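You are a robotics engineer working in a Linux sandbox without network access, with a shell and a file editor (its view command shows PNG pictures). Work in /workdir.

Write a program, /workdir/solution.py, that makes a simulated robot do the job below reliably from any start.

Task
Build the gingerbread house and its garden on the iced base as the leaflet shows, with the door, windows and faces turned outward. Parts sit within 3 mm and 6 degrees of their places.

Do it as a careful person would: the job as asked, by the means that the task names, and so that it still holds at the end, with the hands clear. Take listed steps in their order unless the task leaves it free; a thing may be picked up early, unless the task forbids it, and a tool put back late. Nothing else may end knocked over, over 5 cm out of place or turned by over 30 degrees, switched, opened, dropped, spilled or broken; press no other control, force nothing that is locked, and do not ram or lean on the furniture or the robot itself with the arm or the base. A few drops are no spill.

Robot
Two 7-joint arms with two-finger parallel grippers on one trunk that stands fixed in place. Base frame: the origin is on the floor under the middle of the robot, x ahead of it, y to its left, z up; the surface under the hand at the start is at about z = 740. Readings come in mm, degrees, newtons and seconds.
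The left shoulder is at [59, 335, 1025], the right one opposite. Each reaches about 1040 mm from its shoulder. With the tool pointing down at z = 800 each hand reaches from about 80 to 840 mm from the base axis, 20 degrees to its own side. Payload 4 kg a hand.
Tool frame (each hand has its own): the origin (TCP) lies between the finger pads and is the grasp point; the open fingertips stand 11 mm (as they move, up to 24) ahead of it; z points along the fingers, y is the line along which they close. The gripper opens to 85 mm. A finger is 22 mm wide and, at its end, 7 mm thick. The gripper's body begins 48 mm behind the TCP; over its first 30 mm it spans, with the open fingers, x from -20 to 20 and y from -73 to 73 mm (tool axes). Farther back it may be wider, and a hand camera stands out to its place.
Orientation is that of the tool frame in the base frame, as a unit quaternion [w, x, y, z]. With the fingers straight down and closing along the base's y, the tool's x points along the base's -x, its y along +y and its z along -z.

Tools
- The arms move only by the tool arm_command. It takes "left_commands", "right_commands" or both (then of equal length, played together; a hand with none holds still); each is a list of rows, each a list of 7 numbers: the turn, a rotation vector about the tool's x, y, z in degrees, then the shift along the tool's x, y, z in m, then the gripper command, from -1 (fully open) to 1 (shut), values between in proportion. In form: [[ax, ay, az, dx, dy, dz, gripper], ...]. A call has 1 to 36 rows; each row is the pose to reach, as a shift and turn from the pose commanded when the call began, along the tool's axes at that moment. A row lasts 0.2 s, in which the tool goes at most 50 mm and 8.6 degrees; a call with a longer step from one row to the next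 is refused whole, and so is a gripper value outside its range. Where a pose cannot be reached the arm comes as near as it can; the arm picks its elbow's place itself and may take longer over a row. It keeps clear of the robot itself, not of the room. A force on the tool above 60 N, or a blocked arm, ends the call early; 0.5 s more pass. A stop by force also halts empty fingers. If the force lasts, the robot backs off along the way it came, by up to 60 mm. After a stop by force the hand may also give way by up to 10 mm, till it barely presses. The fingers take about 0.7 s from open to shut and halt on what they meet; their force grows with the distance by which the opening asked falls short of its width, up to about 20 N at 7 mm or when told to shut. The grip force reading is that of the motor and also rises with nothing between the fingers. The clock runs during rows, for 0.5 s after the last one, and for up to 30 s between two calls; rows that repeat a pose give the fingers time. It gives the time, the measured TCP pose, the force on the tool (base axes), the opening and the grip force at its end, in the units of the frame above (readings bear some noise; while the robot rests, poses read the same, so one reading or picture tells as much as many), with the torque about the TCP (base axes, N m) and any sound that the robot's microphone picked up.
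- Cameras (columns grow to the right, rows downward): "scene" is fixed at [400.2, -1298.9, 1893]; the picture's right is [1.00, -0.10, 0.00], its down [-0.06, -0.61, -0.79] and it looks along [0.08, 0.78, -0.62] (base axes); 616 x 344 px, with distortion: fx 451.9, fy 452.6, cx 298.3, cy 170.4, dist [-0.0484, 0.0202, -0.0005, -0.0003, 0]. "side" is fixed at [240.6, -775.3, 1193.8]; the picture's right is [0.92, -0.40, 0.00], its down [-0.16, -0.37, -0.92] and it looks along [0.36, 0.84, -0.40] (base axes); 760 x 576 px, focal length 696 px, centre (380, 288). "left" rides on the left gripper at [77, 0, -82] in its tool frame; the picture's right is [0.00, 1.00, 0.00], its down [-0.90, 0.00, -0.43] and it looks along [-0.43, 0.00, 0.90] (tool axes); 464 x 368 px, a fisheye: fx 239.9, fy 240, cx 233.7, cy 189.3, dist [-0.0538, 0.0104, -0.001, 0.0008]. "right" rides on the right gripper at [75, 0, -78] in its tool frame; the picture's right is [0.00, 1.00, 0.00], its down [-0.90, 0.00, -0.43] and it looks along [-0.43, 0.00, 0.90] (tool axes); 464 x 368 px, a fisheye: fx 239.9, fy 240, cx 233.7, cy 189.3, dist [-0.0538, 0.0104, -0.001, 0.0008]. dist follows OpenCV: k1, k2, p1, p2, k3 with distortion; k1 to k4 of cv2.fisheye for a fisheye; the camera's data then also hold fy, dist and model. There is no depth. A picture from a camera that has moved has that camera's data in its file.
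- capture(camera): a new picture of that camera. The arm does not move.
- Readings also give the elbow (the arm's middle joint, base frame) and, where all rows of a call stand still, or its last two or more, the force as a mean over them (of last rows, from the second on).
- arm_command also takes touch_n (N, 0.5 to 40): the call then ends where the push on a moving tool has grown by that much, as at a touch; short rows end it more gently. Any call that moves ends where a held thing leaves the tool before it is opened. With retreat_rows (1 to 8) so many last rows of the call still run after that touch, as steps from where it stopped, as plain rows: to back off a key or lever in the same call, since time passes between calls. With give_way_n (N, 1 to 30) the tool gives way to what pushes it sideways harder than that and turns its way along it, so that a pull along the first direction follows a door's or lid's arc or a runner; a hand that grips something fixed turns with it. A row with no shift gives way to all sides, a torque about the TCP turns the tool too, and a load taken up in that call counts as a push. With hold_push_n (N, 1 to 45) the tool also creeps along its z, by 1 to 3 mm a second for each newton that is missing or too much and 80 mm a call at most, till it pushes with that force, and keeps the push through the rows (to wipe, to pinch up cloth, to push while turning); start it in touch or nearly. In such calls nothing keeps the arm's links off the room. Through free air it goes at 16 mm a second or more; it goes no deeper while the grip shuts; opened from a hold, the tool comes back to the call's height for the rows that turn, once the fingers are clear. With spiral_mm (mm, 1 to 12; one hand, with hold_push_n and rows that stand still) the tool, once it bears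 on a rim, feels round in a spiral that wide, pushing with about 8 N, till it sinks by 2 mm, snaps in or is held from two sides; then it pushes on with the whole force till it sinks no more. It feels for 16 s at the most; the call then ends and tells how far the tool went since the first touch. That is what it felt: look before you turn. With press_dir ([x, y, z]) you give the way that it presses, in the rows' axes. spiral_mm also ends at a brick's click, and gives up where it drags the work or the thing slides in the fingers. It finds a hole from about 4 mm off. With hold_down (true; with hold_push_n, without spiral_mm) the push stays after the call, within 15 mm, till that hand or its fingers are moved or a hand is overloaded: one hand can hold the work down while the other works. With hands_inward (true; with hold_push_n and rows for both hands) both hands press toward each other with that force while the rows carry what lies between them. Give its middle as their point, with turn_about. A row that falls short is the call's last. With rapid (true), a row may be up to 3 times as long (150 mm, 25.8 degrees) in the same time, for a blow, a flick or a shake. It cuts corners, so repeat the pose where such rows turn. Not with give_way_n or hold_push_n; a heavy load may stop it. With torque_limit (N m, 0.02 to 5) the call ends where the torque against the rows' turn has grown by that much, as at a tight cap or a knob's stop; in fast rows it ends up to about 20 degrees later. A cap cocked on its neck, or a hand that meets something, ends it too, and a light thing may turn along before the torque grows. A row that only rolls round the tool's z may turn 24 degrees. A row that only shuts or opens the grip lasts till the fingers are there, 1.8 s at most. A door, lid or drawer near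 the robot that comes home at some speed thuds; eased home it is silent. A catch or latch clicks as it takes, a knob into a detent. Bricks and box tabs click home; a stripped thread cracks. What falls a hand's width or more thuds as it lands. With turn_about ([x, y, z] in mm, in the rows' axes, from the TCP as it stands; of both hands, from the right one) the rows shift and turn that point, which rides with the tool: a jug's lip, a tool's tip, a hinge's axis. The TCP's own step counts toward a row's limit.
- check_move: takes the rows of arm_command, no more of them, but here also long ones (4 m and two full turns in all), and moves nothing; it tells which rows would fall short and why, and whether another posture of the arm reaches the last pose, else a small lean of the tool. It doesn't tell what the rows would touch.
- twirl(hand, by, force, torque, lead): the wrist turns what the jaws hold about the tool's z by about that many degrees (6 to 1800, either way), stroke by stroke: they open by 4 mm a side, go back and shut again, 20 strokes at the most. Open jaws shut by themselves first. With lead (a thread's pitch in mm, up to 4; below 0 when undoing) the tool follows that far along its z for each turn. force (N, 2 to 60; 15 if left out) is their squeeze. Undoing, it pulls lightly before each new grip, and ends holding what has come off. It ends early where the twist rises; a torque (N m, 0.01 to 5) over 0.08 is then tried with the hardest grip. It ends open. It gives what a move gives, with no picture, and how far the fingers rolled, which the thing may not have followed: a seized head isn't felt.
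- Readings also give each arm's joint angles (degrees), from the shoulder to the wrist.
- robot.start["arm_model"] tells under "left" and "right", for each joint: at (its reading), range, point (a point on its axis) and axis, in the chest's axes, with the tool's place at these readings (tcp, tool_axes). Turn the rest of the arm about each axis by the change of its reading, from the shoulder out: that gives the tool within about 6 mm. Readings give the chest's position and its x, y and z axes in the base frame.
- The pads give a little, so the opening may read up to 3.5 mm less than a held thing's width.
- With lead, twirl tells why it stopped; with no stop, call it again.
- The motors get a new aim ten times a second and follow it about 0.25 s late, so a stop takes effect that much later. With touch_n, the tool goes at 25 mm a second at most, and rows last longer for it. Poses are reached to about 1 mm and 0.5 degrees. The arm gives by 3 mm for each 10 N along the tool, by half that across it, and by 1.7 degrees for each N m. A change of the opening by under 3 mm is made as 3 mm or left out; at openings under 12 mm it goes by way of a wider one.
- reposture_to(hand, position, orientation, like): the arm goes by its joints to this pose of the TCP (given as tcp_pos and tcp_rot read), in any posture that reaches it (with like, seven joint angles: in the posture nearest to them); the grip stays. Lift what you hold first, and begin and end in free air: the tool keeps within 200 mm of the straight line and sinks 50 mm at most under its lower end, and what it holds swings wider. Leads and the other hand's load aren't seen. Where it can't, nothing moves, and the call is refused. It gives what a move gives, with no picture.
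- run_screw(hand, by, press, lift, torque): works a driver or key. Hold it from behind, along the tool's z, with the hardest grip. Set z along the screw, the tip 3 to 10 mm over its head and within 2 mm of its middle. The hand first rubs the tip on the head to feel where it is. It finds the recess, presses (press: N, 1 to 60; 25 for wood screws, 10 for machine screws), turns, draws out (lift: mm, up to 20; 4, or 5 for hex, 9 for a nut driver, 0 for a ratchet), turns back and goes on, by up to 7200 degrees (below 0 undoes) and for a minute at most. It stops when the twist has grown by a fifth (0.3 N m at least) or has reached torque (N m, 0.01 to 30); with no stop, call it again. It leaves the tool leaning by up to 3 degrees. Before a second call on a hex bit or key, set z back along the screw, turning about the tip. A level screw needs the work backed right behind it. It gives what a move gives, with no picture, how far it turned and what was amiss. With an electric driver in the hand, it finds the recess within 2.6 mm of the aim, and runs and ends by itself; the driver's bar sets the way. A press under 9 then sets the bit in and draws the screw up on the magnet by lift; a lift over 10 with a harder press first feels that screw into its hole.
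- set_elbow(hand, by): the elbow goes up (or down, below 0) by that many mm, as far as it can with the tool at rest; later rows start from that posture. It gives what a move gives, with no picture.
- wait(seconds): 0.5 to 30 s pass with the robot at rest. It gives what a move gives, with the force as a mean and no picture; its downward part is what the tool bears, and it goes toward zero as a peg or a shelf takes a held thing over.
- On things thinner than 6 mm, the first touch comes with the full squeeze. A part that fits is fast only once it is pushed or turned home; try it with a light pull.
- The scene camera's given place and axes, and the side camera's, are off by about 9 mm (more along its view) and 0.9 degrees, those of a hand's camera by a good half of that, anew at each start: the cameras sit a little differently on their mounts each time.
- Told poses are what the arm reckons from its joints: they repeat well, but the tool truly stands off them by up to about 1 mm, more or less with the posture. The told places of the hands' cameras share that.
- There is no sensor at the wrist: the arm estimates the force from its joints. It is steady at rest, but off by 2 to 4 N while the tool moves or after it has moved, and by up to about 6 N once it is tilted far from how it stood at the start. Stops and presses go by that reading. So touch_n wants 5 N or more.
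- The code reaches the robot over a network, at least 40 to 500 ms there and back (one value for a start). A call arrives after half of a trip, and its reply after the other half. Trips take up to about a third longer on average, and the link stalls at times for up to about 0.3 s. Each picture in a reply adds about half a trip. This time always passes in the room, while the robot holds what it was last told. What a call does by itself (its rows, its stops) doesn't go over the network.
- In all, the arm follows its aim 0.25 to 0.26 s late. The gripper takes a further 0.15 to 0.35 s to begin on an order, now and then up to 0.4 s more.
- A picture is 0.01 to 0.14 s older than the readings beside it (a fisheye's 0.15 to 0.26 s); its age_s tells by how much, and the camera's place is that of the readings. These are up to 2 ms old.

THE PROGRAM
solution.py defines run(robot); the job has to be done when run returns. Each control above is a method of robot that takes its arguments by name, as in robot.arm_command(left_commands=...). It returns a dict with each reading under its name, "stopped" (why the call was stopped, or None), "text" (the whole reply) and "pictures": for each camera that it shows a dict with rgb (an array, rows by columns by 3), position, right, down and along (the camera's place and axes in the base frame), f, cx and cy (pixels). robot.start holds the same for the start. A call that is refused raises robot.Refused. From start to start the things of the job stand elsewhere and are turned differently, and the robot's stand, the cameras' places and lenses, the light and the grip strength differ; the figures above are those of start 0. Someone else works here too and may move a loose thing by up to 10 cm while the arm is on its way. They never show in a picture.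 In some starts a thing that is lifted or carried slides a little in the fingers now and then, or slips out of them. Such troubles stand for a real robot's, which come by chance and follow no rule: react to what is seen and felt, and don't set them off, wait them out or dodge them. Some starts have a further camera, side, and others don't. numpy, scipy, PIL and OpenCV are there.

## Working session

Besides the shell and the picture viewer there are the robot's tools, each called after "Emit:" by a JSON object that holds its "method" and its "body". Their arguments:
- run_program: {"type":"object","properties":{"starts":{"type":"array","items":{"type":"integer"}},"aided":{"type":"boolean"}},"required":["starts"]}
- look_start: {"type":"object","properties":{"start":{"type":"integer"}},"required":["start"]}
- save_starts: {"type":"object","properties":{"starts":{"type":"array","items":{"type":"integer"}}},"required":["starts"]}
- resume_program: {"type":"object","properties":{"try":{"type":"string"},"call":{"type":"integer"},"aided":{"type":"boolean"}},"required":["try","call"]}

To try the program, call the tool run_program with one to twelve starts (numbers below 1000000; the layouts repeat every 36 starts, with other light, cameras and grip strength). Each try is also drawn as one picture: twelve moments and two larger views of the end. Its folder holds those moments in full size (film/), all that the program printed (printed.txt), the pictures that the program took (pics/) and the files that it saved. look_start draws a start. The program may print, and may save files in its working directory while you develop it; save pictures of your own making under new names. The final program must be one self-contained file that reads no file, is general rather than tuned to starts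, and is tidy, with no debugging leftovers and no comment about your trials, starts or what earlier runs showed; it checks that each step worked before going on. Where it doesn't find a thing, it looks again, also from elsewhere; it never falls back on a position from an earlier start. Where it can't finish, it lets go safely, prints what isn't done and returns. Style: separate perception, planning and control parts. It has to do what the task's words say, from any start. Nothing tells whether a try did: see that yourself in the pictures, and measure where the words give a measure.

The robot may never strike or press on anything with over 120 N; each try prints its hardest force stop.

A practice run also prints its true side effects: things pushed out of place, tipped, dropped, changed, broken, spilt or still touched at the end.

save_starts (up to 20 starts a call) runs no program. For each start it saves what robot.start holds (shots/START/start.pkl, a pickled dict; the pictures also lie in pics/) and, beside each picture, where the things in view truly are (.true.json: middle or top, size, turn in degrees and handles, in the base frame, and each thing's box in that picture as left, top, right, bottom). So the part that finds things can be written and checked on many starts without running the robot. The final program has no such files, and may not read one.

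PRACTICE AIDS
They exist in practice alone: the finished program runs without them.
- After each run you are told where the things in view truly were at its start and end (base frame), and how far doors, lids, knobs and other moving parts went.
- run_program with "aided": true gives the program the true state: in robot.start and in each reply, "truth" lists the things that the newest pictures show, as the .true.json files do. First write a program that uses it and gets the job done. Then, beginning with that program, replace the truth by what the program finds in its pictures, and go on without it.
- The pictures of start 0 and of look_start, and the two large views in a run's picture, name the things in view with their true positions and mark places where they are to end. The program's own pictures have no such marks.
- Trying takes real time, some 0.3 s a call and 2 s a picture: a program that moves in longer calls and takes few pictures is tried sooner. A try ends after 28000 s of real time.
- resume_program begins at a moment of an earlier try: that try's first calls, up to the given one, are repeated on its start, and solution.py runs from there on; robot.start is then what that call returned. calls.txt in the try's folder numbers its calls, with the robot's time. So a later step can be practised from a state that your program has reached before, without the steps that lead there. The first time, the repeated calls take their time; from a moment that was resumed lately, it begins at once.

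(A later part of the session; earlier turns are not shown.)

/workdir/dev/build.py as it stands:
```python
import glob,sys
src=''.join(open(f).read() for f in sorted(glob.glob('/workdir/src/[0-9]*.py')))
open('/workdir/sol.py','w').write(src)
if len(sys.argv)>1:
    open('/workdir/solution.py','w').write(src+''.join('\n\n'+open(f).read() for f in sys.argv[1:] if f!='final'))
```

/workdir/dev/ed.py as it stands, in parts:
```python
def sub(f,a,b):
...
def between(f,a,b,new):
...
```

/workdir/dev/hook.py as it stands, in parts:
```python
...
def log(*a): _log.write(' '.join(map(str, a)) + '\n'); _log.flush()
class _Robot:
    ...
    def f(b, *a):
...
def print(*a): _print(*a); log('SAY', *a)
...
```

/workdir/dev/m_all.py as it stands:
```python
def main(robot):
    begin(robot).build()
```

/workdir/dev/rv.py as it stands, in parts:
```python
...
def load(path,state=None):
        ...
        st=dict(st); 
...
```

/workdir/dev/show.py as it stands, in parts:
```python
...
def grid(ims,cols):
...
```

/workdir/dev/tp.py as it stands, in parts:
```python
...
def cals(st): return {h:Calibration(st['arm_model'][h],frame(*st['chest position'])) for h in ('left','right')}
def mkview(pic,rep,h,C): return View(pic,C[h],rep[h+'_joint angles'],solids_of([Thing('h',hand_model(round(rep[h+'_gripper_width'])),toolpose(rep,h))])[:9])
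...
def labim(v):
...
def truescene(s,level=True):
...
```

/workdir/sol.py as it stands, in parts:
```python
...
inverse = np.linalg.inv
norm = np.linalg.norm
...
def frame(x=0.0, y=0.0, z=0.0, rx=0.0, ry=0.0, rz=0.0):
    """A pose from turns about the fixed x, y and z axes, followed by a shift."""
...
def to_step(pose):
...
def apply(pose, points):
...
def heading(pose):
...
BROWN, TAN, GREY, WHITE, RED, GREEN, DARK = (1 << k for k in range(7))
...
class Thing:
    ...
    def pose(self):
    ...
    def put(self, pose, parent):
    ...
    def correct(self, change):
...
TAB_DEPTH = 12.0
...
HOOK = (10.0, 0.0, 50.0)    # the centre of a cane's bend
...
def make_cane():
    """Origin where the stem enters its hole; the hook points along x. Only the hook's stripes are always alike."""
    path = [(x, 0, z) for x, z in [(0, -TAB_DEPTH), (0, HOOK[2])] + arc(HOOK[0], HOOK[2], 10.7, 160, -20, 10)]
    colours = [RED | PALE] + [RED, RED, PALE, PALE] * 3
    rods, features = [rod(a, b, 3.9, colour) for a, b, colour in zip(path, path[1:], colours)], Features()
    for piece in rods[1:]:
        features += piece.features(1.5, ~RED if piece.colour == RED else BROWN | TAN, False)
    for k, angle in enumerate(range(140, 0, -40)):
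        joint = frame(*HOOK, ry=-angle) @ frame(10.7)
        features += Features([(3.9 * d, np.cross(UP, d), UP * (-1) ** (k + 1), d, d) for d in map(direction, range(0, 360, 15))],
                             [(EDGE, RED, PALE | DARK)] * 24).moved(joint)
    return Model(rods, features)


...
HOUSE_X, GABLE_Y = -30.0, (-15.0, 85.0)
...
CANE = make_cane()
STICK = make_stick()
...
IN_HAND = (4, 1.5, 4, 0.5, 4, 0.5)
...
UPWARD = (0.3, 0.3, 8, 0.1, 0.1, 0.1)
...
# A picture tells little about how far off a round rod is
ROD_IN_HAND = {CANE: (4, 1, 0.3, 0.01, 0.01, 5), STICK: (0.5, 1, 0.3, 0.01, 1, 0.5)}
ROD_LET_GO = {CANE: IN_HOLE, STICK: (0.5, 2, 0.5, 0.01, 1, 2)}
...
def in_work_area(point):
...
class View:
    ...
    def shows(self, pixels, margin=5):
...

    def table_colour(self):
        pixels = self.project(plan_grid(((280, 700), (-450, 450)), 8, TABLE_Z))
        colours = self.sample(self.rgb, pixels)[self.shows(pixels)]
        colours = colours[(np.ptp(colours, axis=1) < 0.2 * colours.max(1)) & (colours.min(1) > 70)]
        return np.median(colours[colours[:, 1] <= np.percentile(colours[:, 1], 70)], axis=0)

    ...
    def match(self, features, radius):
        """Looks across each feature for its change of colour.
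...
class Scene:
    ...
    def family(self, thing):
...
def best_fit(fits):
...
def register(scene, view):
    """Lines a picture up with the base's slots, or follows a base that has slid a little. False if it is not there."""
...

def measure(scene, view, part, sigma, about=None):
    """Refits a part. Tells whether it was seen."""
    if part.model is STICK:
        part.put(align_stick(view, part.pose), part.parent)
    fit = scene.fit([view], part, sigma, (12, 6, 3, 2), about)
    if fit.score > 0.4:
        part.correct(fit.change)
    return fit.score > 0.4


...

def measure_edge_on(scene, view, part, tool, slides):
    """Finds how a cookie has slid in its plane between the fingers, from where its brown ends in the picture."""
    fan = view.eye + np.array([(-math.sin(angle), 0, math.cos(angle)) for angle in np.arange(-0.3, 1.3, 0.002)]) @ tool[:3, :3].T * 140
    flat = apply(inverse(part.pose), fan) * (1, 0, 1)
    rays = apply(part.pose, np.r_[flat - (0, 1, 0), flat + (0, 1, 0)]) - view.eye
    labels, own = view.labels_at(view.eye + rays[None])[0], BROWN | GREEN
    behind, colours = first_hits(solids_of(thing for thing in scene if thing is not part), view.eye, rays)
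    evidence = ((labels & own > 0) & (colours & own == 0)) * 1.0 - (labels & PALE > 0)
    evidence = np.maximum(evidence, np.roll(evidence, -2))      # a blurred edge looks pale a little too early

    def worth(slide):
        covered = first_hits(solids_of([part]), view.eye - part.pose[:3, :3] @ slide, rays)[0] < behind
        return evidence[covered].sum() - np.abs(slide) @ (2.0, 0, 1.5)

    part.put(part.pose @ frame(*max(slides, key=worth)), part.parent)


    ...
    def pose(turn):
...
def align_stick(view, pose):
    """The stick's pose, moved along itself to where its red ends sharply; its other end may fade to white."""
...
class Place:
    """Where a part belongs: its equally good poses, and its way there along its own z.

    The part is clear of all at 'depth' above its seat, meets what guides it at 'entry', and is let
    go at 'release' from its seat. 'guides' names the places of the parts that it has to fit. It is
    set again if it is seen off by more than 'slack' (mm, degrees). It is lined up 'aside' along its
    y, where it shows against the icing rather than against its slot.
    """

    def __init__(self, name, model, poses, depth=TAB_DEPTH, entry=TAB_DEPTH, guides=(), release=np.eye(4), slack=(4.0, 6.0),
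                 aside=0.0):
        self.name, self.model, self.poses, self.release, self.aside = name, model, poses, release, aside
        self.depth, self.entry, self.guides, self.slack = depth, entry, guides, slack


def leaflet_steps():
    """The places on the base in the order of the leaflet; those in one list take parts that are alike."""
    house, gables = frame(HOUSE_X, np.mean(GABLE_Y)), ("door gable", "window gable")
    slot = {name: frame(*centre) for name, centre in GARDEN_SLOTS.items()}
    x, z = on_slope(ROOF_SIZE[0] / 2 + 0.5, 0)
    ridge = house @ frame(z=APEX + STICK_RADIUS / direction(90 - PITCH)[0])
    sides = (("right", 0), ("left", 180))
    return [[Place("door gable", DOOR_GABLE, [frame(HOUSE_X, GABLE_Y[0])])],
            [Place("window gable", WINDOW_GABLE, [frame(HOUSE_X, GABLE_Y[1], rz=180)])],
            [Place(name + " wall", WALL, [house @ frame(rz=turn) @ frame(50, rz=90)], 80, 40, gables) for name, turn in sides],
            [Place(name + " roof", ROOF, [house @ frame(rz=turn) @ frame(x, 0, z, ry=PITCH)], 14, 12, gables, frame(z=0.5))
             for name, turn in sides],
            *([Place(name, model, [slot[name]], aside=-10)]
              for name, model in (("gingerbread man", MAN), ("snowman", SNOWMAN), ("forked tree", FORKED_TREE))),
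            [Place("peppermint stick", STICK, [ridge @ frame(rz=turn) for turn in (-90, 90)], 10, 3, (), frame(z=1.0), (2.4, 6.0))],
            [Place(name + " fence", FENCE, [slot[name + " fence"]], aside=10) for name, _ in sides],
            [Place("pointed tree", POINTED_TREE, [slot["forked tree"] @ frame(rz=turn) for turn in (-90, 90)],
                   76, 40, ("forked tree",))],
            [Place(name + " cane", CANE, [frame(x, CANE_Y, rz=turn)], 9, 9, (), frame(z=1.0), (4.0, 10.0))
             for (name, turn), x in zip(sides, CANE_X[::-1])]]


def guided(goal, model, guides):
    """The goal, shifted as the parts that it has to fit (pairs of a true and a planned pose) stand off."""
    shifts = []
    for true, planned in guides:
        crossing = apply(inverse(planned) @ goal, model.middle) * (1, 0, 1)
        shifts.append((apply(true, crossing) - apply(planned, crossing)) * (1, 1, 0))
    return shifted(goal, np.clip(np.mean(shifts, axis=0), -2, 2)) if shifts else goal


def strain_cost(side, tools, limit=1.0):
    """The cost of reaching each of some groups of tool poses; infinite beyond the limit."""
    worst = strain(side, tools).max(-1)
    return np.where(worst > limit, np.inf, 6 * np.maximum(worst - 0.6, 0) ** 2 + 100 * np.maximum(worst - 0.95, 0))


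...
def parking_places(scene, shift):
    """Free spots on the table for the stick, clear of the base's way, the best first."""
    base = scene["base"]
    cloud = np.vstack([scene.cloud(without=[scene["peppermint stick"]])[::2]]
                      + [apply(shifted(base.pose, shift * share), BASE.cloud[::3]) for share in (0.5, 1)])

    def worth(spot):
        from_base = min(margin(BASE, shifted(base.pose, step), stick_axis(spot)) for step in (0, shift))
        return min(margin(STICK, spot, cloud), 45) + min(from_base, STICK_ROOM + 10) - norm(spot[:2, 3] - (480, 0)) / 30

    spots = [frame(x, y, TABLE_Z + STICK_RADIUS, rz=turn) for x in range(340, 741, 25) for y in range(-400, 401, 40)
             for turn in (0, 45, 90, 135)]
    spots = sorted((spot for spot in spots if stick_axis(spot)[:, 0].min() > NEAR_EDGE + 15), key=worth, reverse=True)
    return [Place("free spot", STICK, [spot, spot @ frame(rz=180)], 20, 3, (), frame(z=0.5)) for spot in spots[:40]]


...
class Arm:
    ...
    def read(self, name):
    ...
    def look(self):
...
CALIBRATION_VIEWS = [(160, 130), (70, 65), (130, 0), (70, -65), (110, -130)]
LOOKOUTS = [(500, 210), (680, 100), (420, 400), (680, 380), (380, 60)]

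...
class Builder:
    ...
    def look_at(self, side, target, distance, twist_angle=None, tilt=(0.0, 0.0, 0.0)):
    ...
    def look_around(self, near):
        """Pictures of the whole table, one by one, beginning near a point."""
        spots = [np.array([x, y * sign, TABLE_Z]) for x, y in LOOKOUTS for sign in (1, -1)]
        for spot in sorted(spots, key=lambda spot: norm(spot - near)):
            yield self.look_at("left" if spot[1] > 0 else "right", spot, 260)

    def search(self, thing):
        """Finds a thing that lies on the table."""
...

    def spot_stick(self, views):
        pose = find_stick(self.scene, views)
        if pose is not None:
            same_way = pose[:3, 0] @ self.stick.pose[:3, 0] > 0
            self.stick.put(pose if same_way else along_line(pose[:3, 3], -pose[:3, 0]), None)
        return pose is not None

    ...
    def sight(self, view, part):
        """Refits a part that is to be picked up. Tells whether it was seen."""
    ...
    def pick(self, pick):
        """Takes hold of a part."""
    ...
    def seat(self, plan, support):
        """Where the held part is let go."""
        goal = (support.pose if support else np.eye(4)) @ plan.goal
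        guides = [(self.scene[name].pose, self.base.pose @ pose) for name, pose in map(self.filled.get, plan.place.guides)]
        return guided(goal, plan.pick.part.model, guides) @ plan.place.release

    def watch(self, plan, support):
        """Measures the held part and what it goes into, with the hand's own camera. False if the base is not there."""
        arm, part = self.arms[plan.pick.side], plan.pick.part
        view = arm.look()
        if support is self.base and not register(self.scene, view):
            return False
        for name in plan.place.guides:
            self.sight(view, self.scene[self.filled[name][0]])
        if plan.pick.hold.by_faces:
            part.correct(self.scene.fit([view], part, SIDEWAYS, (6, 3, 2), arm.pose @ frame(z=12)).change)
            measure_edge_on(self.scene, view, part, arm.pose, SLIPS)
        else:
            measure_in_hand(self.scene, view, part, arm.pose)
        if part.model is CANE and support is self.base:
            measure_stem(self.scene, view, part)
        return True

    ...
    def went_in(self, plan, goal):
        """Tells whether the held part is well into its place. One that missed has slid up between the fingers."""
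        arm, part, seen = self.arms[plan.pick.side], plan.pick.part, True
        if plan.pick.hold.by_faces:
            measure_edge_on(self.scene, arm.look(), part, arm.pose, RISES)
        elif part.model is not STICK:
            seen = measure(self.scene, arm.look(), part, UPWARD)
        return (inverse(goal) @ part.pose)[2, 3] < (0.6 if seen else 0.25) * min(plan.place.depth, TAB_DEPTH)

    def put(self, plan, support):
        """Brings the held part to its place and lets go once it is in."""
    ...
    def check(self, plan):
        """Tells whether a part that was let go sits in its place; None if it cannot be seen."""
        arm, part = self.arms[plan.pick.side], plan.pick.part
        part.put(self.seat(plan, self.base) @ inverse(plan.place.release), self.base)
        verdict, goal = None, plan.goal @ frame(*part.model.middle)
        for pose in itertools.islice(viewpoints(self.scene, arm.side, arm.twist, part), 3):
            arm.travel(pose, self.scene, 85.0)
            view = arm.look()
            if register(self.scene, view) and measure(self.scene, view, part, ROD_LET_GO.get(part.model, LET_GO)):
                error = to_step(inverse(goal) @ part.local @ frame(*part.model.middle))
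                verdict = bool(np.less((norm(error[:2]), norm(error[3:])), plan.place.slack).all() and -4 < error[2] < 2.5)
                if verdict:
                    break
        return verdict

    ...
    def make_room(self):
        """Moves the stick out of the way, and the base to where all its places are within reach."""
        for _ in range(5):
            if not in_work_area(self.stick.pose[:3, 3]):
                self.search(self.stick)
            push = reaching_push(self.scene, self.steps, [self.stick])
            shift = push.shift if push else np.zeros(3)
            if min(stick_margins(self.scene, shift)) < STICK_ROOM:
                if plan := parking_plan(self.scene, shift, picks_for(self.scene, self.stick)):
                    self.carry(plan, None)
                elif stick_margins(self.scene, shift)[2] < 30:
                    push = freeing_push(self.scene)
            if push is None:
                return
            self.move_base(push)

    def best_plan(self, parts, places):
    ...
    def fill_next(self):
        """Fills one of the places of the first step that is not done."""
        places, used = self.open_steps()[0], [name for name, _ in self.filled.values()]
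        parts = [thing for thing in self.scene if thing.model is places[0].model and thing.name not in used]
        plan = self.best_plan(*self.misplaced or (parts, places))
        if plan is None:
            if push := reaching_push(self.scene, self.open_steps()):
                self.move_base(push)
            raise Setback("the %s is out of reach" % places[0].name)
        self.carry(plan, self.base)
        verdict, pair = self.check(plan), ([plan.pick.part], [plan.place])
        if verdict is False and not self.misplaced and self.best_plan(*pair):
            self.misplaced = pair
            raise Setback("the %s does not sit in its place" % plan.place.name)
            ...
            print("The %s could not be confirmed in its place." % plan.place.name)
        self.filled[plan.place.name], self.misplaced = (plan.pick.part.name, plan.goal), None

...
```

View /workdir/v/a.png

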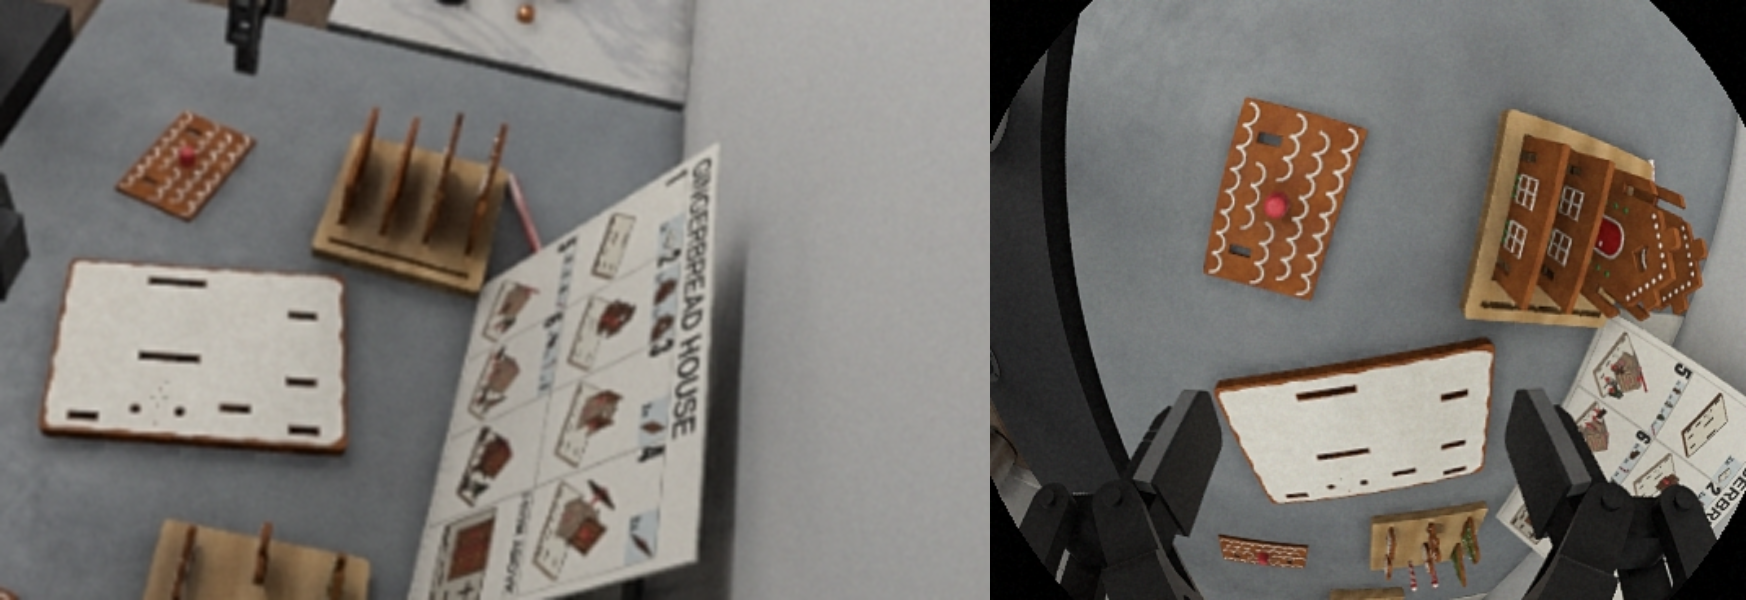

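```bash
cd /workdir && cat dev/ed.py && cp -r src src_bak_ctx10 && cat > dev/ed30.py <<'EOF'
from dev.ed import *
sub(3,'''        colours = colours[(np.ptp(colours, axis=1) < 0.2 * colours.max(1)) & (colours.min(1) > 70)]
''','''        colours = colours[colours[:, 1] > 0.55 * np.median(colours[:, 1])]
        tints = np.log((colours + 3) / (colours[:, 1:2] + 3))
        colours = colours[norm(tints - np.median(tints, axis=0), axis=1) < 0.1]
''')
sub(3,'''    def table_colour(self):
''','''    def table_colour(self):
        """The usual colour of what has the commonest tint, without the dark fingers and the white icing."""
''')
sub(2,'''Only the hook's stripes are always alike."""
    path = [(x, 0, z) for x, z in [(0, -TAB_DEPTH), (0, HOOK[2])]''','''Only the hook's stripes are always alike."""
    rounded_tip = (0, 2 - TAB_DEPTH)
    path = [(x, 0, z) for x, z in [rounded_tip, (0, HOOK[2])]''')
# guides
sub(4,'''    go at 'release' from its seat. 'guides' names the places of the parts that it has to fit. It is
    set again if it is seen off by more than 'slack' (mm, degrees). It is lined up 'aside' along its
    y, where it shows against the icing rather than against its slot.
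    """

    def __init__(self, name, model, poses, depth=TAB_DEPTH, entry=TAB_DEPTH, guides=(), release=np.eye(4), slack=(4.0, 6.0),
                 aside=0.0):
        self.name, self.model, self.poses, self.release, self.aside = name, model, poses, release, aside
        self.depth, self.entry, self.guides, self.slack = depth, entry, guides, slack
''','''    go at 'drop' above its seat. It is set again if it is seen off by more than 'slack' (mm, degrees).
    It is lined up 'aside' along its y, where it shows against the icing rather than against its slot.
    """

    def __init__(self, name, model, poses, depth=TAB_DEPTH, entry=TAB_DEPTH, drop=0.0, slack=(4.0, 6.0), aside=0.0):
        self.name, self.model, self.poses, self.release = name, model, poses, frame(z=drop)
        self.depth, self.entry, self.slack, self.aside = depth, entry, slack, aside
''')
sub(4,'''house, gables = frame(HOUSE_X, np.mean(GABLE_Y)), ("door gable", "window gable")''','''house = frame(HOUSE_X, np.mean(GABLE_Y))''')
sub(4,'80, 40, gables)','80, 40)')
sub(4,'''14, 12, gables, frame(z=0.5))
             for name, turn in sides],''','''14, 12, 0.5) for name, turn in sides],''')
sub(4,'10, 3, (), frame(z=1.0), (2.4, 6.0))','10, 3, 1.0, (2.4, 6.0))')
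sub(4,'''for turn in (-90, 90)],
                   76, 40, ("forked tree",))],''','''for turn in (-90, 90)], 76, 40)],''')
sub(4,'''9, 9, (), frame(z=1.0), (4.0, 10.0))''','''9, 9, 1.0, (4.0, 10.0))''')
sub(4,'20, 3, (), frame(z=0.5))','20, 3, 0.5)')
between(4,'def guided(goal','def strain_cost','')
sub(6,'''        goal = (support.pose if support else np.eye(4)) @ plan.goal
        guides = [(self.scene[name].pose, self.base.pose @ pose) for name, pose in map(self.filled.get, plan.place.guides)]
        return guided(goal, plan.pick.part.model, guides) @ plan.place.release
''','''        return (support.pose if support else np.eye(4)) @ plan.goal @ plan.place.release
''')
sub(6,'''        for name in plan.place.guides:
            self.sight(view, self.scene[self.filled[name][0]])
''','')
sub(6,'''        part.put(self.seat(plan, self.base) @ inverse(plan.place.release), self.base)''','''        part.put(self.base.pose @ plan.goal, self.base)''')
sub(6,'''[name for name, _ in self.filled.values()]''','''self.filled.values()''')
sub(6,'''(plan.pick.part.name, plan.goal), None''','''plan.pick.part.name, None''')
# tracking after a miss
between(3,'def measure(scene','def measure_edge_on','''def measure(scene, view, part, sigma, about=None, starts=(np.eye(4),), least=0.4):
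    """Refits a part, from the best of some motions to try first. Tells whether it was seen."""
    if part.model is STICK:
        part.put(align_stick(view, part.pose), part.parent)
    fit = best_fit(scene.fit([view], part, sigma, (12, 6, 3, 2), about, start) for start in starts)
    if fit.score > least:
        part.correct(fit.change)
    return fit.score > least


def measure_in_hand(scene, view, part, tool):
    """Refits a held part, also one that has swung about the line along which the fingers close."""
    pads = tool @ frame(z=12)
    if part.model in ROD_IN_HAND:
        measure(scene, view, part, ROD_IN_HAND[part.model], pads, least=0.25)
    elif not measure(scene, view, part, IN_HAND, pads):
        measure(scene, view, part, IN_HAND, pads, [pads @ frame(ry=swing) @ inverse(pads) for swing in range(-24, 25, 8)])


def measure_rise(scene, view, part):
    """Refits a held part that may have been pushed up between the fingers. Tells whether it was seen."""
    return measure(scene, view, part, UPWARD, None, [frame(*part.pose[:3, 2] * rise) for rise in (0, 6, 12)], 0.25)


''')
sub(6,'seen = measure(self.scene, arm.look(), part, UPWARD)','seen = measure_rise(self.scene, arm.look(), part)')
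# the hidden stick
sub(6,'LOOKOUTS = [(500, 210), (680, 100), (420, 400), (680, 380), (380, 60)]','LOOKOUTS = [(500, 210), (680, 100), (420, 400), (680, 380), (380, 60), (810, 280)]')
sub(6,'''            yield self.look_at("left" if spot[1] > 0 else "right", spot, 260)''','''            yield self.look_at("left" if spot[1] > 0 else "right", spot, 260, 0.0 if spot[0] > 750 else None)''')
sub(6,'''            if not in_work_area(self.stick.pose[:3, 3]):
                self.search(self.stick)
            push = reaching''','''            with contextlib.suppress(Trouble):      # a stick that cannot be seen yet is not in the way
                self.search_if_lost(self.stick)
            push = reaching''')
sub(6,'''    def spot_stick(self, views):''','''    def search_if_lost(self, thing):
        if not in_work_area(thing.pose[:3, 3]):
            self.search(thing)

    def spot_stick(self, views):''')
sub(6,'''        plan = self.best_plan(*self.misplaced or (parts, places))''','''        self.search_if_lost(parts[0])
        plan = self.best_plan(*self.misplaced or (parts, places))''')
EOF
python -m dev.ed30 && python dev/build.py && cat > dev/t70.py <<'EOF'
"""camera robustness on saved starts"""
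from dev.rv import *
import sys
S=[int(x) for x in sys.argv[1:]] or sorted(map(int,os.listdir('shots')))
for s in S:
    st=pickle.load(open('shots/%d/start.pkl'%s,'rb')); C=cals(st); out=[]
    for h in ('left','right'):
        v=mkview(st['pictures'][h],st,h,C); sc=truescene(s)
        r=[]
        for n in ('base','wall rack','garden rack','roof0','roof1'):
            t=sc[n]; f=sc.fit([v],t,(15,15,8,2,2,3),(12,6,3,2),members=[m for m in sc.family(t) if m.model is not CANE])
            r.append('%2d'%min(99,f.score*100) if f.count>60 else ' -')
        out.append('%s %s'%(' '.join('%3d'%x for x in C[h].table_colour),' '.join(r)))
    print('%3d'%s,' | '.join(out))
EOF
python -m dev.t70 $(seq 900 919)
```

```text
def sub(f,a,b):
    f='/workdir/src/'+{1:'1_geometry',2:'2_kit',3:'3_perception',4:'4_planning',5:'5_control',6:'6_job'}[f]+'.py'
    s=open(f).read(); assert s.count(a)==1,(f,a,s.count(a)); open(f,'w').write(s.replace(a,b))
def between(f,a,b,new):
    p='/workdir/src/'+{1:'1_geometry',2:'2_kit',3:'3_perception',4:'4_planning',5:'5_control',6:'6_job'}[f]+'.py'
    s=open(p).read(); assert s.count(a)==1,(a,s.count(a)); i=s.index(a); j=s.index(b,i) if b else len(s)
    open(p,'w').write(s[:i]+new+s[j:])
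900 132 135 139 68 55 44 85 40 | 122 121 120 79 76 65 71 95
901 133 140 145 83 65 58 63 88 | 103 109 116 69 75 61 89 39
902 131 129 128 82 61 52 85 70 | 115 119 120  -  - 60  - 87
903 104 103 102 75 55 41 18 72 | 142 141 139 68 70 59 95 39
904 131 130 132 81 68 60 55 89 | 121 120 118 70 75 58 91 36
905 135 134 133 92 63 57 82 80 | 123 127 129 58 71 58 84  -
906 123 124 125 71 72 43 76 64 | 131 137 139 81 78 67  - 92
907 142 142 138 81 60 49 68 56 | 122 124 122 68  - 42  - 32
908 120 125 129 61 64 56  - 66 | 128 127 127 27 93 52 87  -
909 119 104  94 76 54 54 75 65 | 114 118 120 82 77 58 93 54
910 131 137 142 72 66 48 75 33 | 112 115 114 77 72 59 65 93
911 133 142 149 86 89 57 37 88 | 132 142 149 70 56 58 97  -
912 151 154 156 88 66 63 68 95 | 147 155 158 37  - 64 74  -
913 141 130 124 98 68 69 76 88 | 130 127 127 13  - 46  - 65
914 115 118 121 90 72 56 93 56 | 128 131 135 77 74 59 50 88
915 148 150 152 77 61 49 42 87 | 109 110 109 60 76 57 89 40
916 125 122 120 85 62 52 82 77 | 132 133 133 21  - 50 85  -
917 118 120 121 94 63 74 72 93 | 120 123 125 84 80 59 96  -
918 128 130 130 89 61 55 71 93 | 128 130 128 14 67 52 75 27
919 144 148 150 55 62 43 90 72 | 138 138 136 67 80 57  - 89
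```

Emit:
{"method": "save_starts", "body": {"starts": [920,921,922,923,924,925,926,927,928,929,930,931,932,933,934,935,936,937,938,117]}}

```text
shots/920: start.pkl, pics/000_scene.true.json, pics/000_right.true.json, pics/000_left.true.json, pics/000_side.true.json
shots/921: start.pkl, pics/000_scene.true.json, pics/000_right.true.json, pics/000_left.true.json, pics/000_side.true.json
shots/922: start.pkl, pics/000_scene.true.json, pics/000_right.true.json, pics/000_left.true.json, pics/000_side.true.json
shots/923: start.pkl, pics/000_scene.true.json, pics/000_right.true.json, pics/000_left.true.json, pics/000_side.true.json
shots/924: start.pkl, pics/000_scene.true.json, pics/000_right.true.json, pics/000_left.true.json, pics/000_side.true.json
shots/925: start.pkl, pics/000_scene.true.json, pics/000_right.true.json, pics/000_left.true.json, pics/000_side.true.json
shots/926: start.pkl, pics/000_scene.true.json, pics/000_right.true.json, pics/000_left.true.json, pics/000_side.true.json
shots/927: start.pkl, pics/000_scene.true.json, pics/000_right.true.json, pics/000_left.true.json, pics/000_side.true.json
shots/928: start.pkl, pics/000_scene.true.json, pics/000_right.true.json, pics/000_left.true.json, pics/000_side.true.json
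shots/929: start.pkl, pics/000_scene.true.json, pics/000_right.true.json, pics/000_left.true.json, pics/000_side.true.json
shots/930: start.pkl, pics/000_scene.true.json, pics/000_right.true.json, pics/000_left.true.json, pics/000_side.true.json
shots/931: start.pkl, pics/000_scene.true.json, pics/000_right.true.json, pics/000_left.true.json, pics/000_side.true.json
shots/932: start.pkl, pics/000_scene.true.json, pics/000_right.true.json, pics/000_left.true.json, pics/000_side.true.json
shots/933: start.pkl, pics/000_scene.true.json, pics/000_right.true.json, pics/000_left.true.json, pics/000_side.true.json
shots/934: start.pkl, pics/000_scene.true.json, pics/000_right.true.json, pics/000_left.true.json, pics/000_side.true.json
shots/935: start.pkl, pics/000_scene.true.json, pics/000_right.true.json, pics/000_left.true.json, pics/000_side.true.json
shots/936: start.pkl, pics/000_scene.true.json, pics/000_right.true.json, pics/000_left.true.json, pics/000_side.true.json
shots/937: start.pkl, pics/000_scene.true.json, pics/000_right.true.json, pics/000_left.true.json, pics/000_side.true.json
shots/938: start.pkl, pics/000_scene.true.json, pics/000_right.true.json, pics/000_left.true.json, pics/000_side.true.json
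shots/117: start.pkl, pics/000_scene.true.json, pics/000_right.true.json, pics/000_left.true.json, pics/000_side.true.json
```

```bash
cd /workdir && python -m dev.t70 117 $(seq 920 938); cat > dev/t71.py <<'EOF'
from dev.rv import *
import sys
ims=[]
for a in sys.argv[1:]:
    s,h=int(a[:-1]),{'l':'left','r':'right'}[a[-1]]
    st=pickle.load(open('shots/%d/start.pkl'%s,'rb')); C=cals(st); v=mkview(st['pictures'][h],st,h,C)
    ims+= [v.rgb.astype(np.uint8),labim(v)]
os.remove('v/a.png'); sv('a',grid(ims,4))
EOF
python -m dev.t71 117r 909l 913r 903l
```

```text
117 128 133 134 78 58 56 72 81 |  96 124 144 30 65 54 85 42
920 123 128 132 82 64 48 76 71 | 118 122 126 83 73 62 63 93
921 130 136 142 92 70 58 93 64 | 117 120 121 39 55 55 50 85
922 127 129 130 81 61 45 85 77 | 124 126 123 91 78 64 74 89
923 126 127 125 78 67 59 54 92 | 127 130 129  -  - 61 46  -
924 118 125 130 70 58 65  - 77 | 112 118 123 83 77 65 98 62
925 141 141 142 79 68 48 34 90 | 117 117 119 33 85 53 87  -
926 131 133 134 98 66 75 78 72 | 123 125 131 83 79 68 96  -
927 145 148 150 84 81 76 47 80 | 114 115 116 72 70 60 91  -
928 123 129 132 40 67 43 78 57 | 127 128 128 33 67 53 37 68
929 135 137 138 79 69 78 70 80 | 130 135 140 68 84 61 95  -
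930 139 140 141 66 49 49 86 66 | 139 137 138 28  - 60  - 66
931 116 113 111 87 53 57 55 78 | 114 117 118 30  - 55  - 87
932 134 139 139 87 74 61 80 72 | 126 126 127  -  - 54  - 42
933 136 134 132 91 62 56 69 86 | 134 131 128 73 74 62 96 49
934 122 124 126 76 56 47 88 22 | 121 125 127 65 79 60  - 89
935 124 129 132 76 58 54 77 39 | 101 103 103 64 71 64 64 87
936 121 137 143 13 59 40 76 53 | 114 117 119 85 76 67 64 93
937 144 150 151 93 73 73  - 95 | 122 121 119  7  - 57 68  -
938 126 141 148 69 69 49 89 67 | 110 116 120 81 76 65 49 88
```

View /workdir/v/a.png

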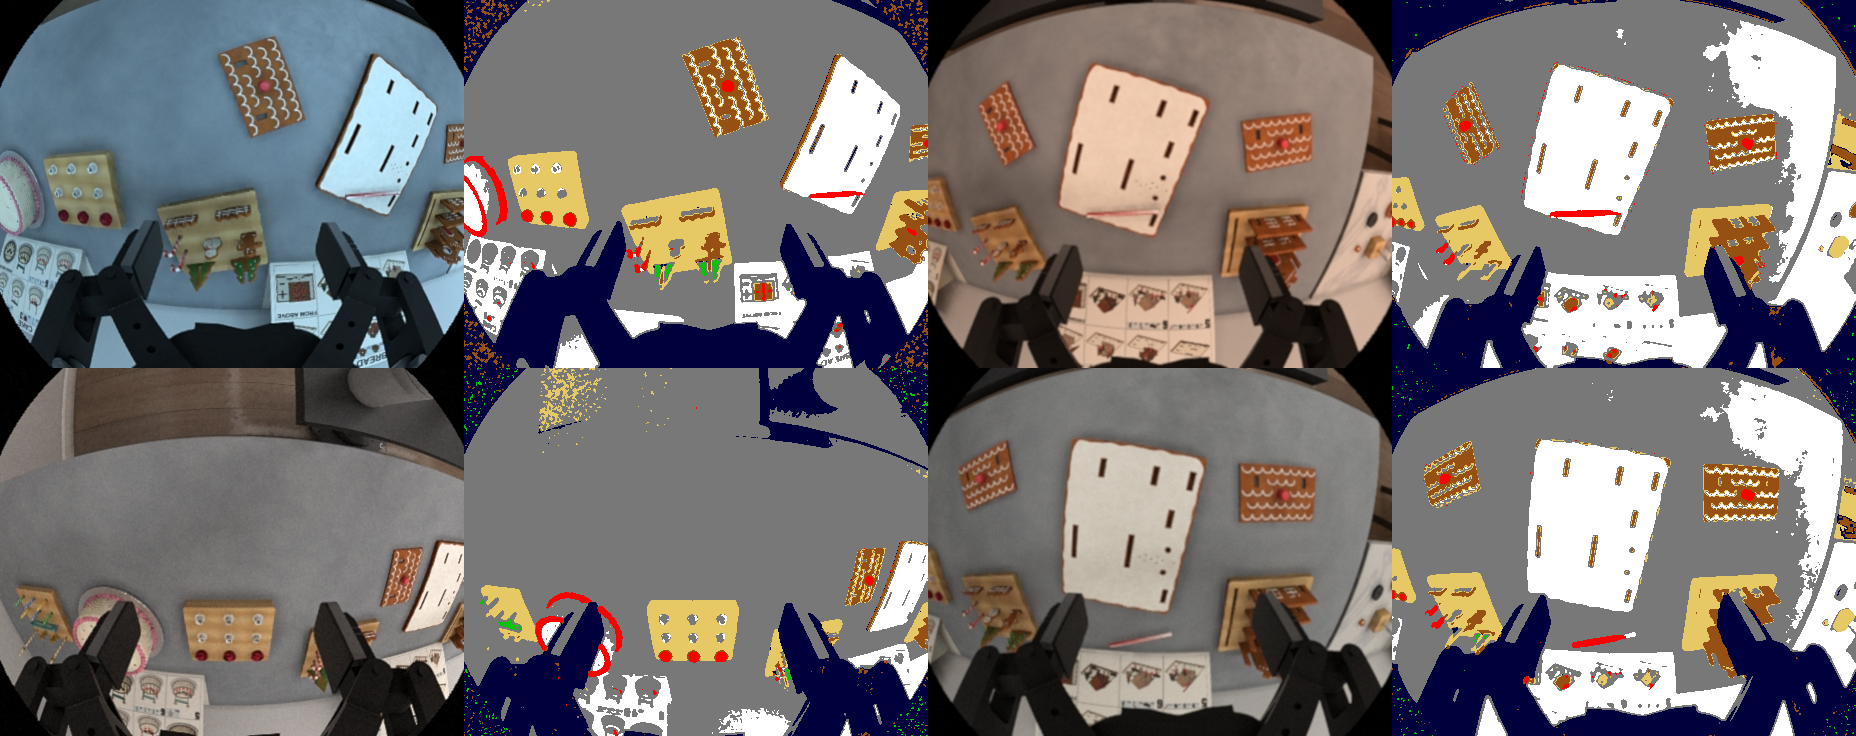

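```bash
cd /workdir && cat > dev/t72.py <<'EOF'
from dev.rv import *
R=[]
for s in sorted(map(int,os.listdir('shots'))):
    st=pickle.load(open('shots/%d/start.pkl'%s,'rb')); C=cals(st)
    for h in ('left','right'):
        v=mkview(st['pictures'][h],st,h,C); tc=C[h].table_colour
        L=np.log((cv2.GaussianBlur(v.rgb,(3,3),.6)+3)/(tc+3)); F=np.stack([L[...,0]-L[...,1],L[...,1]-L[...,2],L[...,1]],-1)
        def med(c,k):
            m=cv2.erode(np.uint8(v.labels==c),np.ones((k,k)))>0
            m&=v.shows(np.dstack(np.meshgrid(np.arange(464),np.arange(368))).astype(float),15)
            return np.median(F[m],0) if m.sum()>30 else np.full(3,np.nan)
        g=v.rgb[...,1]; fing=np.median(g[335:360,200:260])
        # blur: steepest gradient at the fingers' edge relative to contrast
        gx=np.abs(cv2.Sobel(g,cv2.CV_32F,1,0,ksize=3))/8; sharp=np.percentile(gx[225:260,100:370],99.3)/(tc[1]-fing)
        R.append([s,h=='left',*med(TAN,5),*med(BROWN,3),fing/tc[1],sharp])
R=np.array(R); np.save('dev/cams.npy',R)
print('tan w y l | brown w y l | finger | sharp')
for q in (0,3,10,50,90,97,100): print(q,np.nanpercentile(R[:,2:],q,axis=0))
for k in np.argsort(R[:,3])[:7]: print(R[k])
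print()
for k in np.argsort(R[:,9])[:6]: print(R[k])
EOF
python -m dev.t72
```

```text
tan w y l | brown w y l | finger | sharp
0 [  0.23   0.38  -0.18   0.54   0.53  -0.82   0.11 -12.44]
3 [ 0.23  0.38 -0.13  0.54  0.55 -0.73  0.14 -5.13]
10 [ 0.24  0.39 -0.11  0.55  0.56 -0.67  0.15 -1.88]
50 [ 0.25  0.4  -0.05  0.56  0.59 -0.49  0.85  0.27]
90 [ 0.25  0.41  0.    0.58  0.62 -0.42  1.63  0.54]
97 [ 0.26  0.41  0.04  0.58  0.65 -0.39  1.69  1.8 ]
100 [ 0.26  0.42  0.07  0.59  0.66 -0.36  1.77 18.17]
[937.     1.     0.25   0.38  -0.07   0.58   0.63  -0.74   0.17   0.37]
[919.     1.     0.23   0.38  -0.03   0.55   0.58  -0.51   0.23   0.29]
[915.     1.     0.25   0.38  -0.08   0.57   0.6   -0.64   0.17   0.33]
[932.     1.     0.24   0.38   0.03   0.57   0.6   -0.47   1.68  -0.82]
[21.    1.    0.25  0.38 -0.06  0.57  0.6  -0.54  0.14  0.34]
[34.    1.    0.24  0.38 -0.06  0.55  0.56 -0.49  1.52 -0.55]
[936.     1.     0.24   0.38  -0.08   0.56   0.6   -0.65   1.52  -0.38]

[925.     0.     0.25   0.4   -0.06   0.55   0.58  -0.39   1.02 -12.44]
[ 6.    0.    0.25  0.4  -0.01  0.57  0.6  -0.62  1.05 -8.81]
[15.    0.    0.25  0.41 -0.05  0.57  0.6  -0.43  1.04 -6.22]
[929.     0.     0.25   0.4   -0.11   0.56   0.58  -0.44   1.07  -5.52]
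[906.     1.     0.25   0.4   -0.07   0.56   0.57  -0.42   1.08  -5.26]
[32.    0.    0.24  0.4   0.03  0.59  0.65 -0.81  1.05 -5.02]
```

```bash
cd /workdir && grep -E "DONE (pepp|.* cane)" runs/056*/log.txt | sed -e 's/  */ /g' -e 's/runs.056_start//' -e 's/.log.txt: DONE//' -e 's/\[ /[/g' | cut -c1-150; cat > dev/t73.py <<'EOF'
from dev.rv import *
for run,tag in (('113',312),('113',318),('113',324),('113',286),('112',332),('112',338),('115',290),('118',301),('110',145),('110',151)):
    b,v,tr=load('runs/056_start%s/v%03d.pkl'%(run,tag))
    arm=[a for a in b.arms.values() if a.load][0]; t=arm.load; p=t.pose
    r=measure_rise(b.scene,v,t)
    T=min(tr,key=lambda x:norm(np.array(x['centre'])-apply(t.pose,t.model.middle)))
    print(run,tag,r,to_step(inverse(p)@t.pose)[:3],np.array(T['centre'])-apply(t.pose,t.model.middle))
EOF
python -m dev.t73
```

```text
108 peppermint stick est err [1.67 -0.72 -0.16 0. 0.08 0.42] true nt stick [-0.34 -0.06 -1.37] dyaw -0.3 tilt 60
108 left cane est err [0.03 0.04 -0.04 -0.67 4.26 -1.16] true ndy cane [2.38 0.06 -0.2 ] dyaw 1.7 tilt 5
108 right cane est err [0.14 0.04 -0.03 -0.6 5.27 0.35] true ndy cane [1.2 0.53 -0.21] dyaw -0.3 tilt 5
110 peppermint stick est err [-0.48 0.5 -0.27 -0. -0.27 0.14] true nt stick [1.52 0.39 -1.38] dyaw 0.5 tilt 11
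110 left cane est err [0.04 0.1 -0.07 -1.29 4.46 -0.68] true ndy cane [1.79 -0.48 -0.21] dyaw 0.5 tilt 5
110 right cane est err [0.13 -0.06 -0.04 1.28 5.22 1.98] true ndy cane [2.5 0.1 -0.21] dyaw 0.5 tilt 5
111 peppermint stick est err [1.87 -0.3 -0.23 -0. 0.26 -0.61] true nt stick [-0.08 0.15 -1.37] dyaw -0.1 tilt 118
111 left cane est err [0.02 0.08 -0.04 -0.3 4.15 -0.66] true ndy cane [2.89 -0.11 -0.21] dyaw 1.9 tilt 5
111 right cane est err [0.11 0.01 -0.06 -1.23 5.6 -0.76] true ndy cane [1.55 1.17 -0.21] dyaw -0.1 tilt 5
112 peppermint stick est err [0.86 0.06 -0.16 -0. 0.15 -0. ] true nt stick [0.14 -0.15 -1.38] dyaw -0.3 tilt 85
112 left cane est err [-0.05 0.03 -0.05 -0.6 4.57 -1.37] true ndy cane [2.06 0.69 -0.21] dyaw 1.7 tilt 5
112 right cane est err [0.07 -0.05 -0.06 1.74 5.22 -0.06] true ndy cane [2.34 0.01 -0.2 ] dyaw 0.7 tilt 5
113 peppermint stick est err [0.95 0.56 -0.17 -0. 0.03 0.17] true nt stick [-0.18 0.43 -1.37] dyaw -0.1 tilt 23
113 left cane est err [0.07 0.07 -0.05 -1.51 4.47 -1.49] true ndy cane [1.63 1.25 -0.2 ] dyaw -0.1 tilt 5
113 right cane est err [-0. 0. 0. 0. 0. 0.] true read man [43.71 7.99 2.79] dyaw -0.1 tilt 0
114 peppermint stick est err [-0.18 -0.32 -0.26 0. 0.16 0.4 ] true nt stick [0.72 -0.83 -1.38] dyaw 0.4 tilt 11
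114 left cane est err [-0.06 0.06 -0.05 -1.35 4.65 0.45] true ndy cane [1.81 0.68 -0.21] dyaw 4.4 tilt 5
114 right cane est err [-0.16 0.04 -0.03 -0.16 5.41 0.55] true ndy cane [2.6 -0.05 -0.2 ] dyaw 0.4 tilt 5
115 peppermint stick est err [-1.49 0.83 -0.25 0. 0.06 0.23] true nt stick [-0.02 0.66 -1.37] dyaw 0.2 tilt 13
115 left cane est err [-0.07 0.11 -0.05 -0.9 2.73 1.05] true ndy cane [1.86 1.05 -0.2 ] dyaw 5.2 tilt 2
115 right cane est err [0.01 -0.09 -0.05 0.74 4.21 1.12] true ndy cane [1.53 0.4 -0.2 ] dyaw -0.8 tilt 5
116 peppermint stick est err [-1.33 0.03 -0.24 -0. 0.15 0.32] true nt stick [-0.65 -0.92 -1.38] dyaw -0.6 tilt 30
116 left cane est err [0.12 -0.01 -0.04 0.93 4.05 -2.35] true ndy cane [2.22 -1.72 -0.21] dyaw -3.6 tilt 5
116 right cane est err [0.07 -0.12 -0.04 1.8 5.57 0.4 ] true ndy cane [2.41 -0.21 -0.2 ] dyaw 0.4 tilt 5
118 peppermint stick est err [-0.18 -1.14 -0.49 0. 0.02 0.29] true nt stick [-1.85 -0.29 -1.38] dyaw 0.4 tilt 30
118 left cane est err [0. 0.04 -0.04 1.14 3.97 0.48] true ndy cane [1.15 0.28 -0.21] dyaw 3.4 tilt 5
118 right cane est err [0.14 -0.09 -0.02 1.69 5.8 1.65] true ndy cane [3.71 -0.5 -0.21] dyaw -0.6 tilt 5
119 peppermint stick est err [-2. -0.04 -0.21 -0. 0.02 0.08] true nt stick [-0.21 0.38 -1.38] dyaw -0.3 tilt 7
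119 left cane est err [0.04 0.1 -0.07 -2.36 4.64 -1.94] true ndy cane [1.96 0.26 -0.2 ] dyaw 0.7 tilt 5
119 right cane est err [0.04 -0.06 -0.03 1.26 5.39 0.89] true ndy cane [2.51 -0.02 -0.21] dyaw 1.7 tilt 5
113 312 True [0.07 0.05 7.61] [-1.14  0.42 -1.22]
113 318 True [-0.15 -0.03  3.07] [-0.04 -5.4   3.6 ]
113 324 True [-0.03 -0.07  2.01] [ 0.29 -9.81  5.  ]
113 286 True [-0.15 -0.08  0.2 ] [-0.15  1.59 -0.38]
112 332 True [0.34 0.04 2.21] [-1.04  1.7   0.74]
112 338 True [ 0.03  0.06 -0.29] [-1.88  1.71  0.34]
115 290 True [-0.08 -0.04  2.25] [-1.8   0.98 -1.36]
118 301 True [-0.35 -0.08  4.25] [-1.    0.3  -0.51]
110 145 True [-0.35 -0.24 -0.88] [1.93 1.71 1.52]
110 151 True [0.26 0.4  0.31] [0.55 1.05 0.43]
```

```bash
cd /workdir && cat > dev/t74.py <<'EOF'
import glob,re,sys
import numpy as np
R=[]
for d in sorted(sum((glob.glob('runs/%s*'%p) for p in sys.argv[1:]),[])):
    L=open(d+'/log.txt').read().split('\n'); first=False; dy=None
    for i,l in enumerate(L):
        if l.startswith('PUT') and 'cane' in l: first=True
        if first and (m:=re.match(r'\s*fit \w+ cane 1 \[(.*)\]',l)) and (k:=re.search(r'dyaw (\S+)',L[i+1])):
            s=np.array(m[1].split(),float); R.append([float(k[1])-s[5],float(k[1]),np.nan,np.nan]); first=False
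        if 'DONE' in l and 'cane' in l and R and (k:=re.search(r'est err \[(.*?)\].*dyaw (\S+)',l)): R[-1][2:]=float(k[2]),float(k[1].split()[5])
R=np.array(R); print(len(R)); print(R.T.round(1)); print(np.nanmean(R,0),np.nanstd(R,0))
EOF
python -m dev.t74 051 052 053 056
```

```text
30
[[-1.  -1.8  0.4 -1.6 -0.9 -0.9  0.2  0.2 -6.5 -0.7 -0.2 -0.1  0.5 -0.3
   0.1  0.5 -1.2 -0.4 -0.2  0.6  0.4 -0.4 -0.7 -1.2 -1.7  1.5  1.4  2.5
  -1.1 -0.3]
 [ 0.8 -0.3  2.6 -1.  -0.2  0.4  1.2 -0.1  0.2 -0.7  1.4  0.8  0.8  0.9
   2.   0.   1.   2.1  0.7  0.6  4.2  0.8  3.6 -0.9 -4.   0.5  0.7 -1.1
  -0.3  0.9]
 [ 0.3  0.3  3.3 -1.7  0.3  0.3  2.4 -0.6  0.1 -0.9  1.7 -0.3  0.5  0.5
   1.9 -0.1  1.7  0.7 -0.1 -0.1  4.4  0.4  5.2 -0.8 -3.6  0.4  3.4 -0.6
   0.7  1.7]
 [-1.2  0.2  0.   0.4 -1.5  0.7 -0.3 -0.3  0.   0.5 -1.2  0.4 -0.7  2.
  -0.7 -0.8 -1.4 -0.1 -1.5  0.   0.4  0.6  1.   1.1 -2.4  0.4  0.5  1.6
  -1.9  0.9]]
[-0.432       0.58666667  0.71333333 -0.10266667] [1.47479128 1.47822717 1.75056816 1.02048986]
```

```bash
cd /workdir && cat > dev/t75.py <<'EOF'
from dev.rv import *
import sys,re,sol
items=[]
for run in sorted(sum((glob.glob('runs/%s*'%p) for p in sys.argv[1:]),[])):
    L=open(run+'/log.txt').read().split('\n'); tag=None; first=False
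    for i,l in enumerate(L):
        if m:=re.match(r'\s*look v(\d+)',l): tag=int(m[1])
        if l.startswith('PUT'): first=True
        if l.strip().startswith('stem') and first: items.append((run,tag)); first=False
R=[]
for run,tag in items:
    b,v,tr=load('%s/v%03d.pkl'%(run,tag))
    if not tr: continue
    arm=[a for a in b.arms.values() if a.load][0]; t=arm.load; l=t.local
    register(b.scene,v); r=[]
    T=min(tr,key=lambda x:norm(np.array(x['centre'])-apply(t.pose,t.model.middle)))
    for s in (0.01,0.3,0.5,0.8,1.2,2,5):
        t.local=l; sol.ROD_IN_HAND[CANE]=(4,1,0.3,0.01,0.01,s); measure_in_hand(b.scene,v,t,arm.pose)
        r.append((T['yaw']-heading(t.pose)+45)%90-45)
    R.append(r)
    if max(np.abs(r))>2.4: print(run,tag,np.array(r))
R=np.array(R); print(np.sqrt((R**2).mean(0)),np.abs(R).max(0))
EOF
python -m dev.t75 051 052 053 056; grep -B12 -A3 -E "fit .* cane 1 .* 6\.7" runs/05[123]*/log.txt | sed -e 's/ j \[.*\] tw/ tw/' -e 's/  */ /g' | cut -c1-170 | head -20
```

```text
runs/051_start78 290 [0.42 0.47 0.56 0.73 1.05 1.81 2.58]
runs/051_start98 298 [-6.48 -6.42 -6.28 -6.01 -5.46 -3.12  0.36]
runs/056_start114 300 [0.44 0.47 0.52 0.65 0.92 1.5  4.19]
runs/056_start115 287 [-0.64 -0.59 -0.5  -0.24  0.25  1.6   3.84]
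runs/056_start116 295 [-1.72 -1.74 -1.77 -1.84 -1.95 -2.34 -3.98]
runs/056_start118 329 [ 2.47  2.44  2.38  2.23  1.96  1.18 -1.09]
[1.52 1.51 1.48 1.42 1.33 1.12 1.61] [6.48 6.42 6.28 6.01 5.46 3.12 4.19]
runs/051_start98/log.txt- move 291 right [ 701.19 -384.44 880.05] err [-1.34 2.29 -0.25 -0.27 -0. 0.27] F [-0.7, -1.1, 0.3] w 41.2 0.1 tw -0 t 704.9 
runs/051_start98/log.txt- look v292 right t 704.9
runs/051_start98/log.txt- fit garden rack 1 [ 0.59 1.04 -0. 0. -0. 0.24] 74/112
runs/051_start98/log.txt- fit rear cane 1 [ 0.1 -0.04 -0.03 0.31 0.74 0.52] 63/82
runs/051_start98/log.txt- move 293 right [ 702.09 -384.98 864.81] err [-0.24 0.13 0.61 -0.1 0.23 -0.04] F [-1.5, 0.0, -0.3] w 41.2 0.1 tw -2 t 706.7 
runs/051_start98/log.txt- move 294 right [ 702.25 -380.63 825.05] err [-0.93 -0.15 0.47 -0.1 0.12 0.08] F [-0.6, -0.3, 0.4] w 41.2 0.1 tw -1 t 710.0 
runs/051_start98/log.txt- grip 295 right 24.5 27.2 5.2
runs/051_start98/log.txt- move 296 right [ 701.36 -382.4 839.88] err [-0.54 0.35 0.16 0.5 0.21 0.05] F [-0.2, -0.4, -1.1] w 27.2 4.8 tw -2 t 713.0 
runs/051_start98/log.txt-PUT left cane call 296
runs/051_start98/log.txt- move 297 right [590.62 72.28 844.54] err [ 0.5 -0.01 -1.1 -0.04 -0.01 0.39] F [-0.8, -0.2, -0.4] w 27.2 4.8 tw -25 t 719.0 
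runs/051_start98/log.txt- look v298 right t 719.0
runs/051_start98/log.txt- fit base 1 [ 0.06 -0.15 -0. 0. 0. 0.01] 51/65
runs/051_start98/log.txt: fit rear cane 1 [-0.15 1.05 0.09 0. 0. 6.72] 43/78
runs/051_start98/log.txt- measured True rear cane true ndy cane [-0.06 -2.03 -0.21] dyaw 0.2 tilt 1
runs/051_start98/log.txt- stem [-0.26 -1.83 0.09 -2.1 0.3 0.01] true ndy cane [ 0.07 -1.15 -0.27] dyaw 0.2 tilt 1
runs/051_start98/log.txt- move 299 right [589.61 72.64 837.58] err [-0.28 -0.39 -0.19 -0.04 0.12 -0.02] F [0.1, -0.8, -0.9] w 27.2 4.5 tw -31 t 721.7 
```

```bash
cd /workdir && sed -i 's/ROD_IN_HAND = {CANE: (4, 1, 0.3, 0.01, 0.01, 5)/ROD_IN_HAND = {CANE: (4, 1, 0.3, 0.01, 0.01, 2)/' src/3_perception.py && sed -i 's/_wrap(globals(), .measure., after=lambda r, scene, view, part, sigma, about=None:/_wrap(globals(), "measure", after=lambda r, scene, view, part, *a, **k:/' dev/hook.py && python dev/build.py && python dev/build.py dev/hook.py dev/m_all.py && python -c "
import ast;ast.parse(open('solution.py').read())" && python -m pyflakes sol.py
```

```text
python3.13: No module named pyflakes
```

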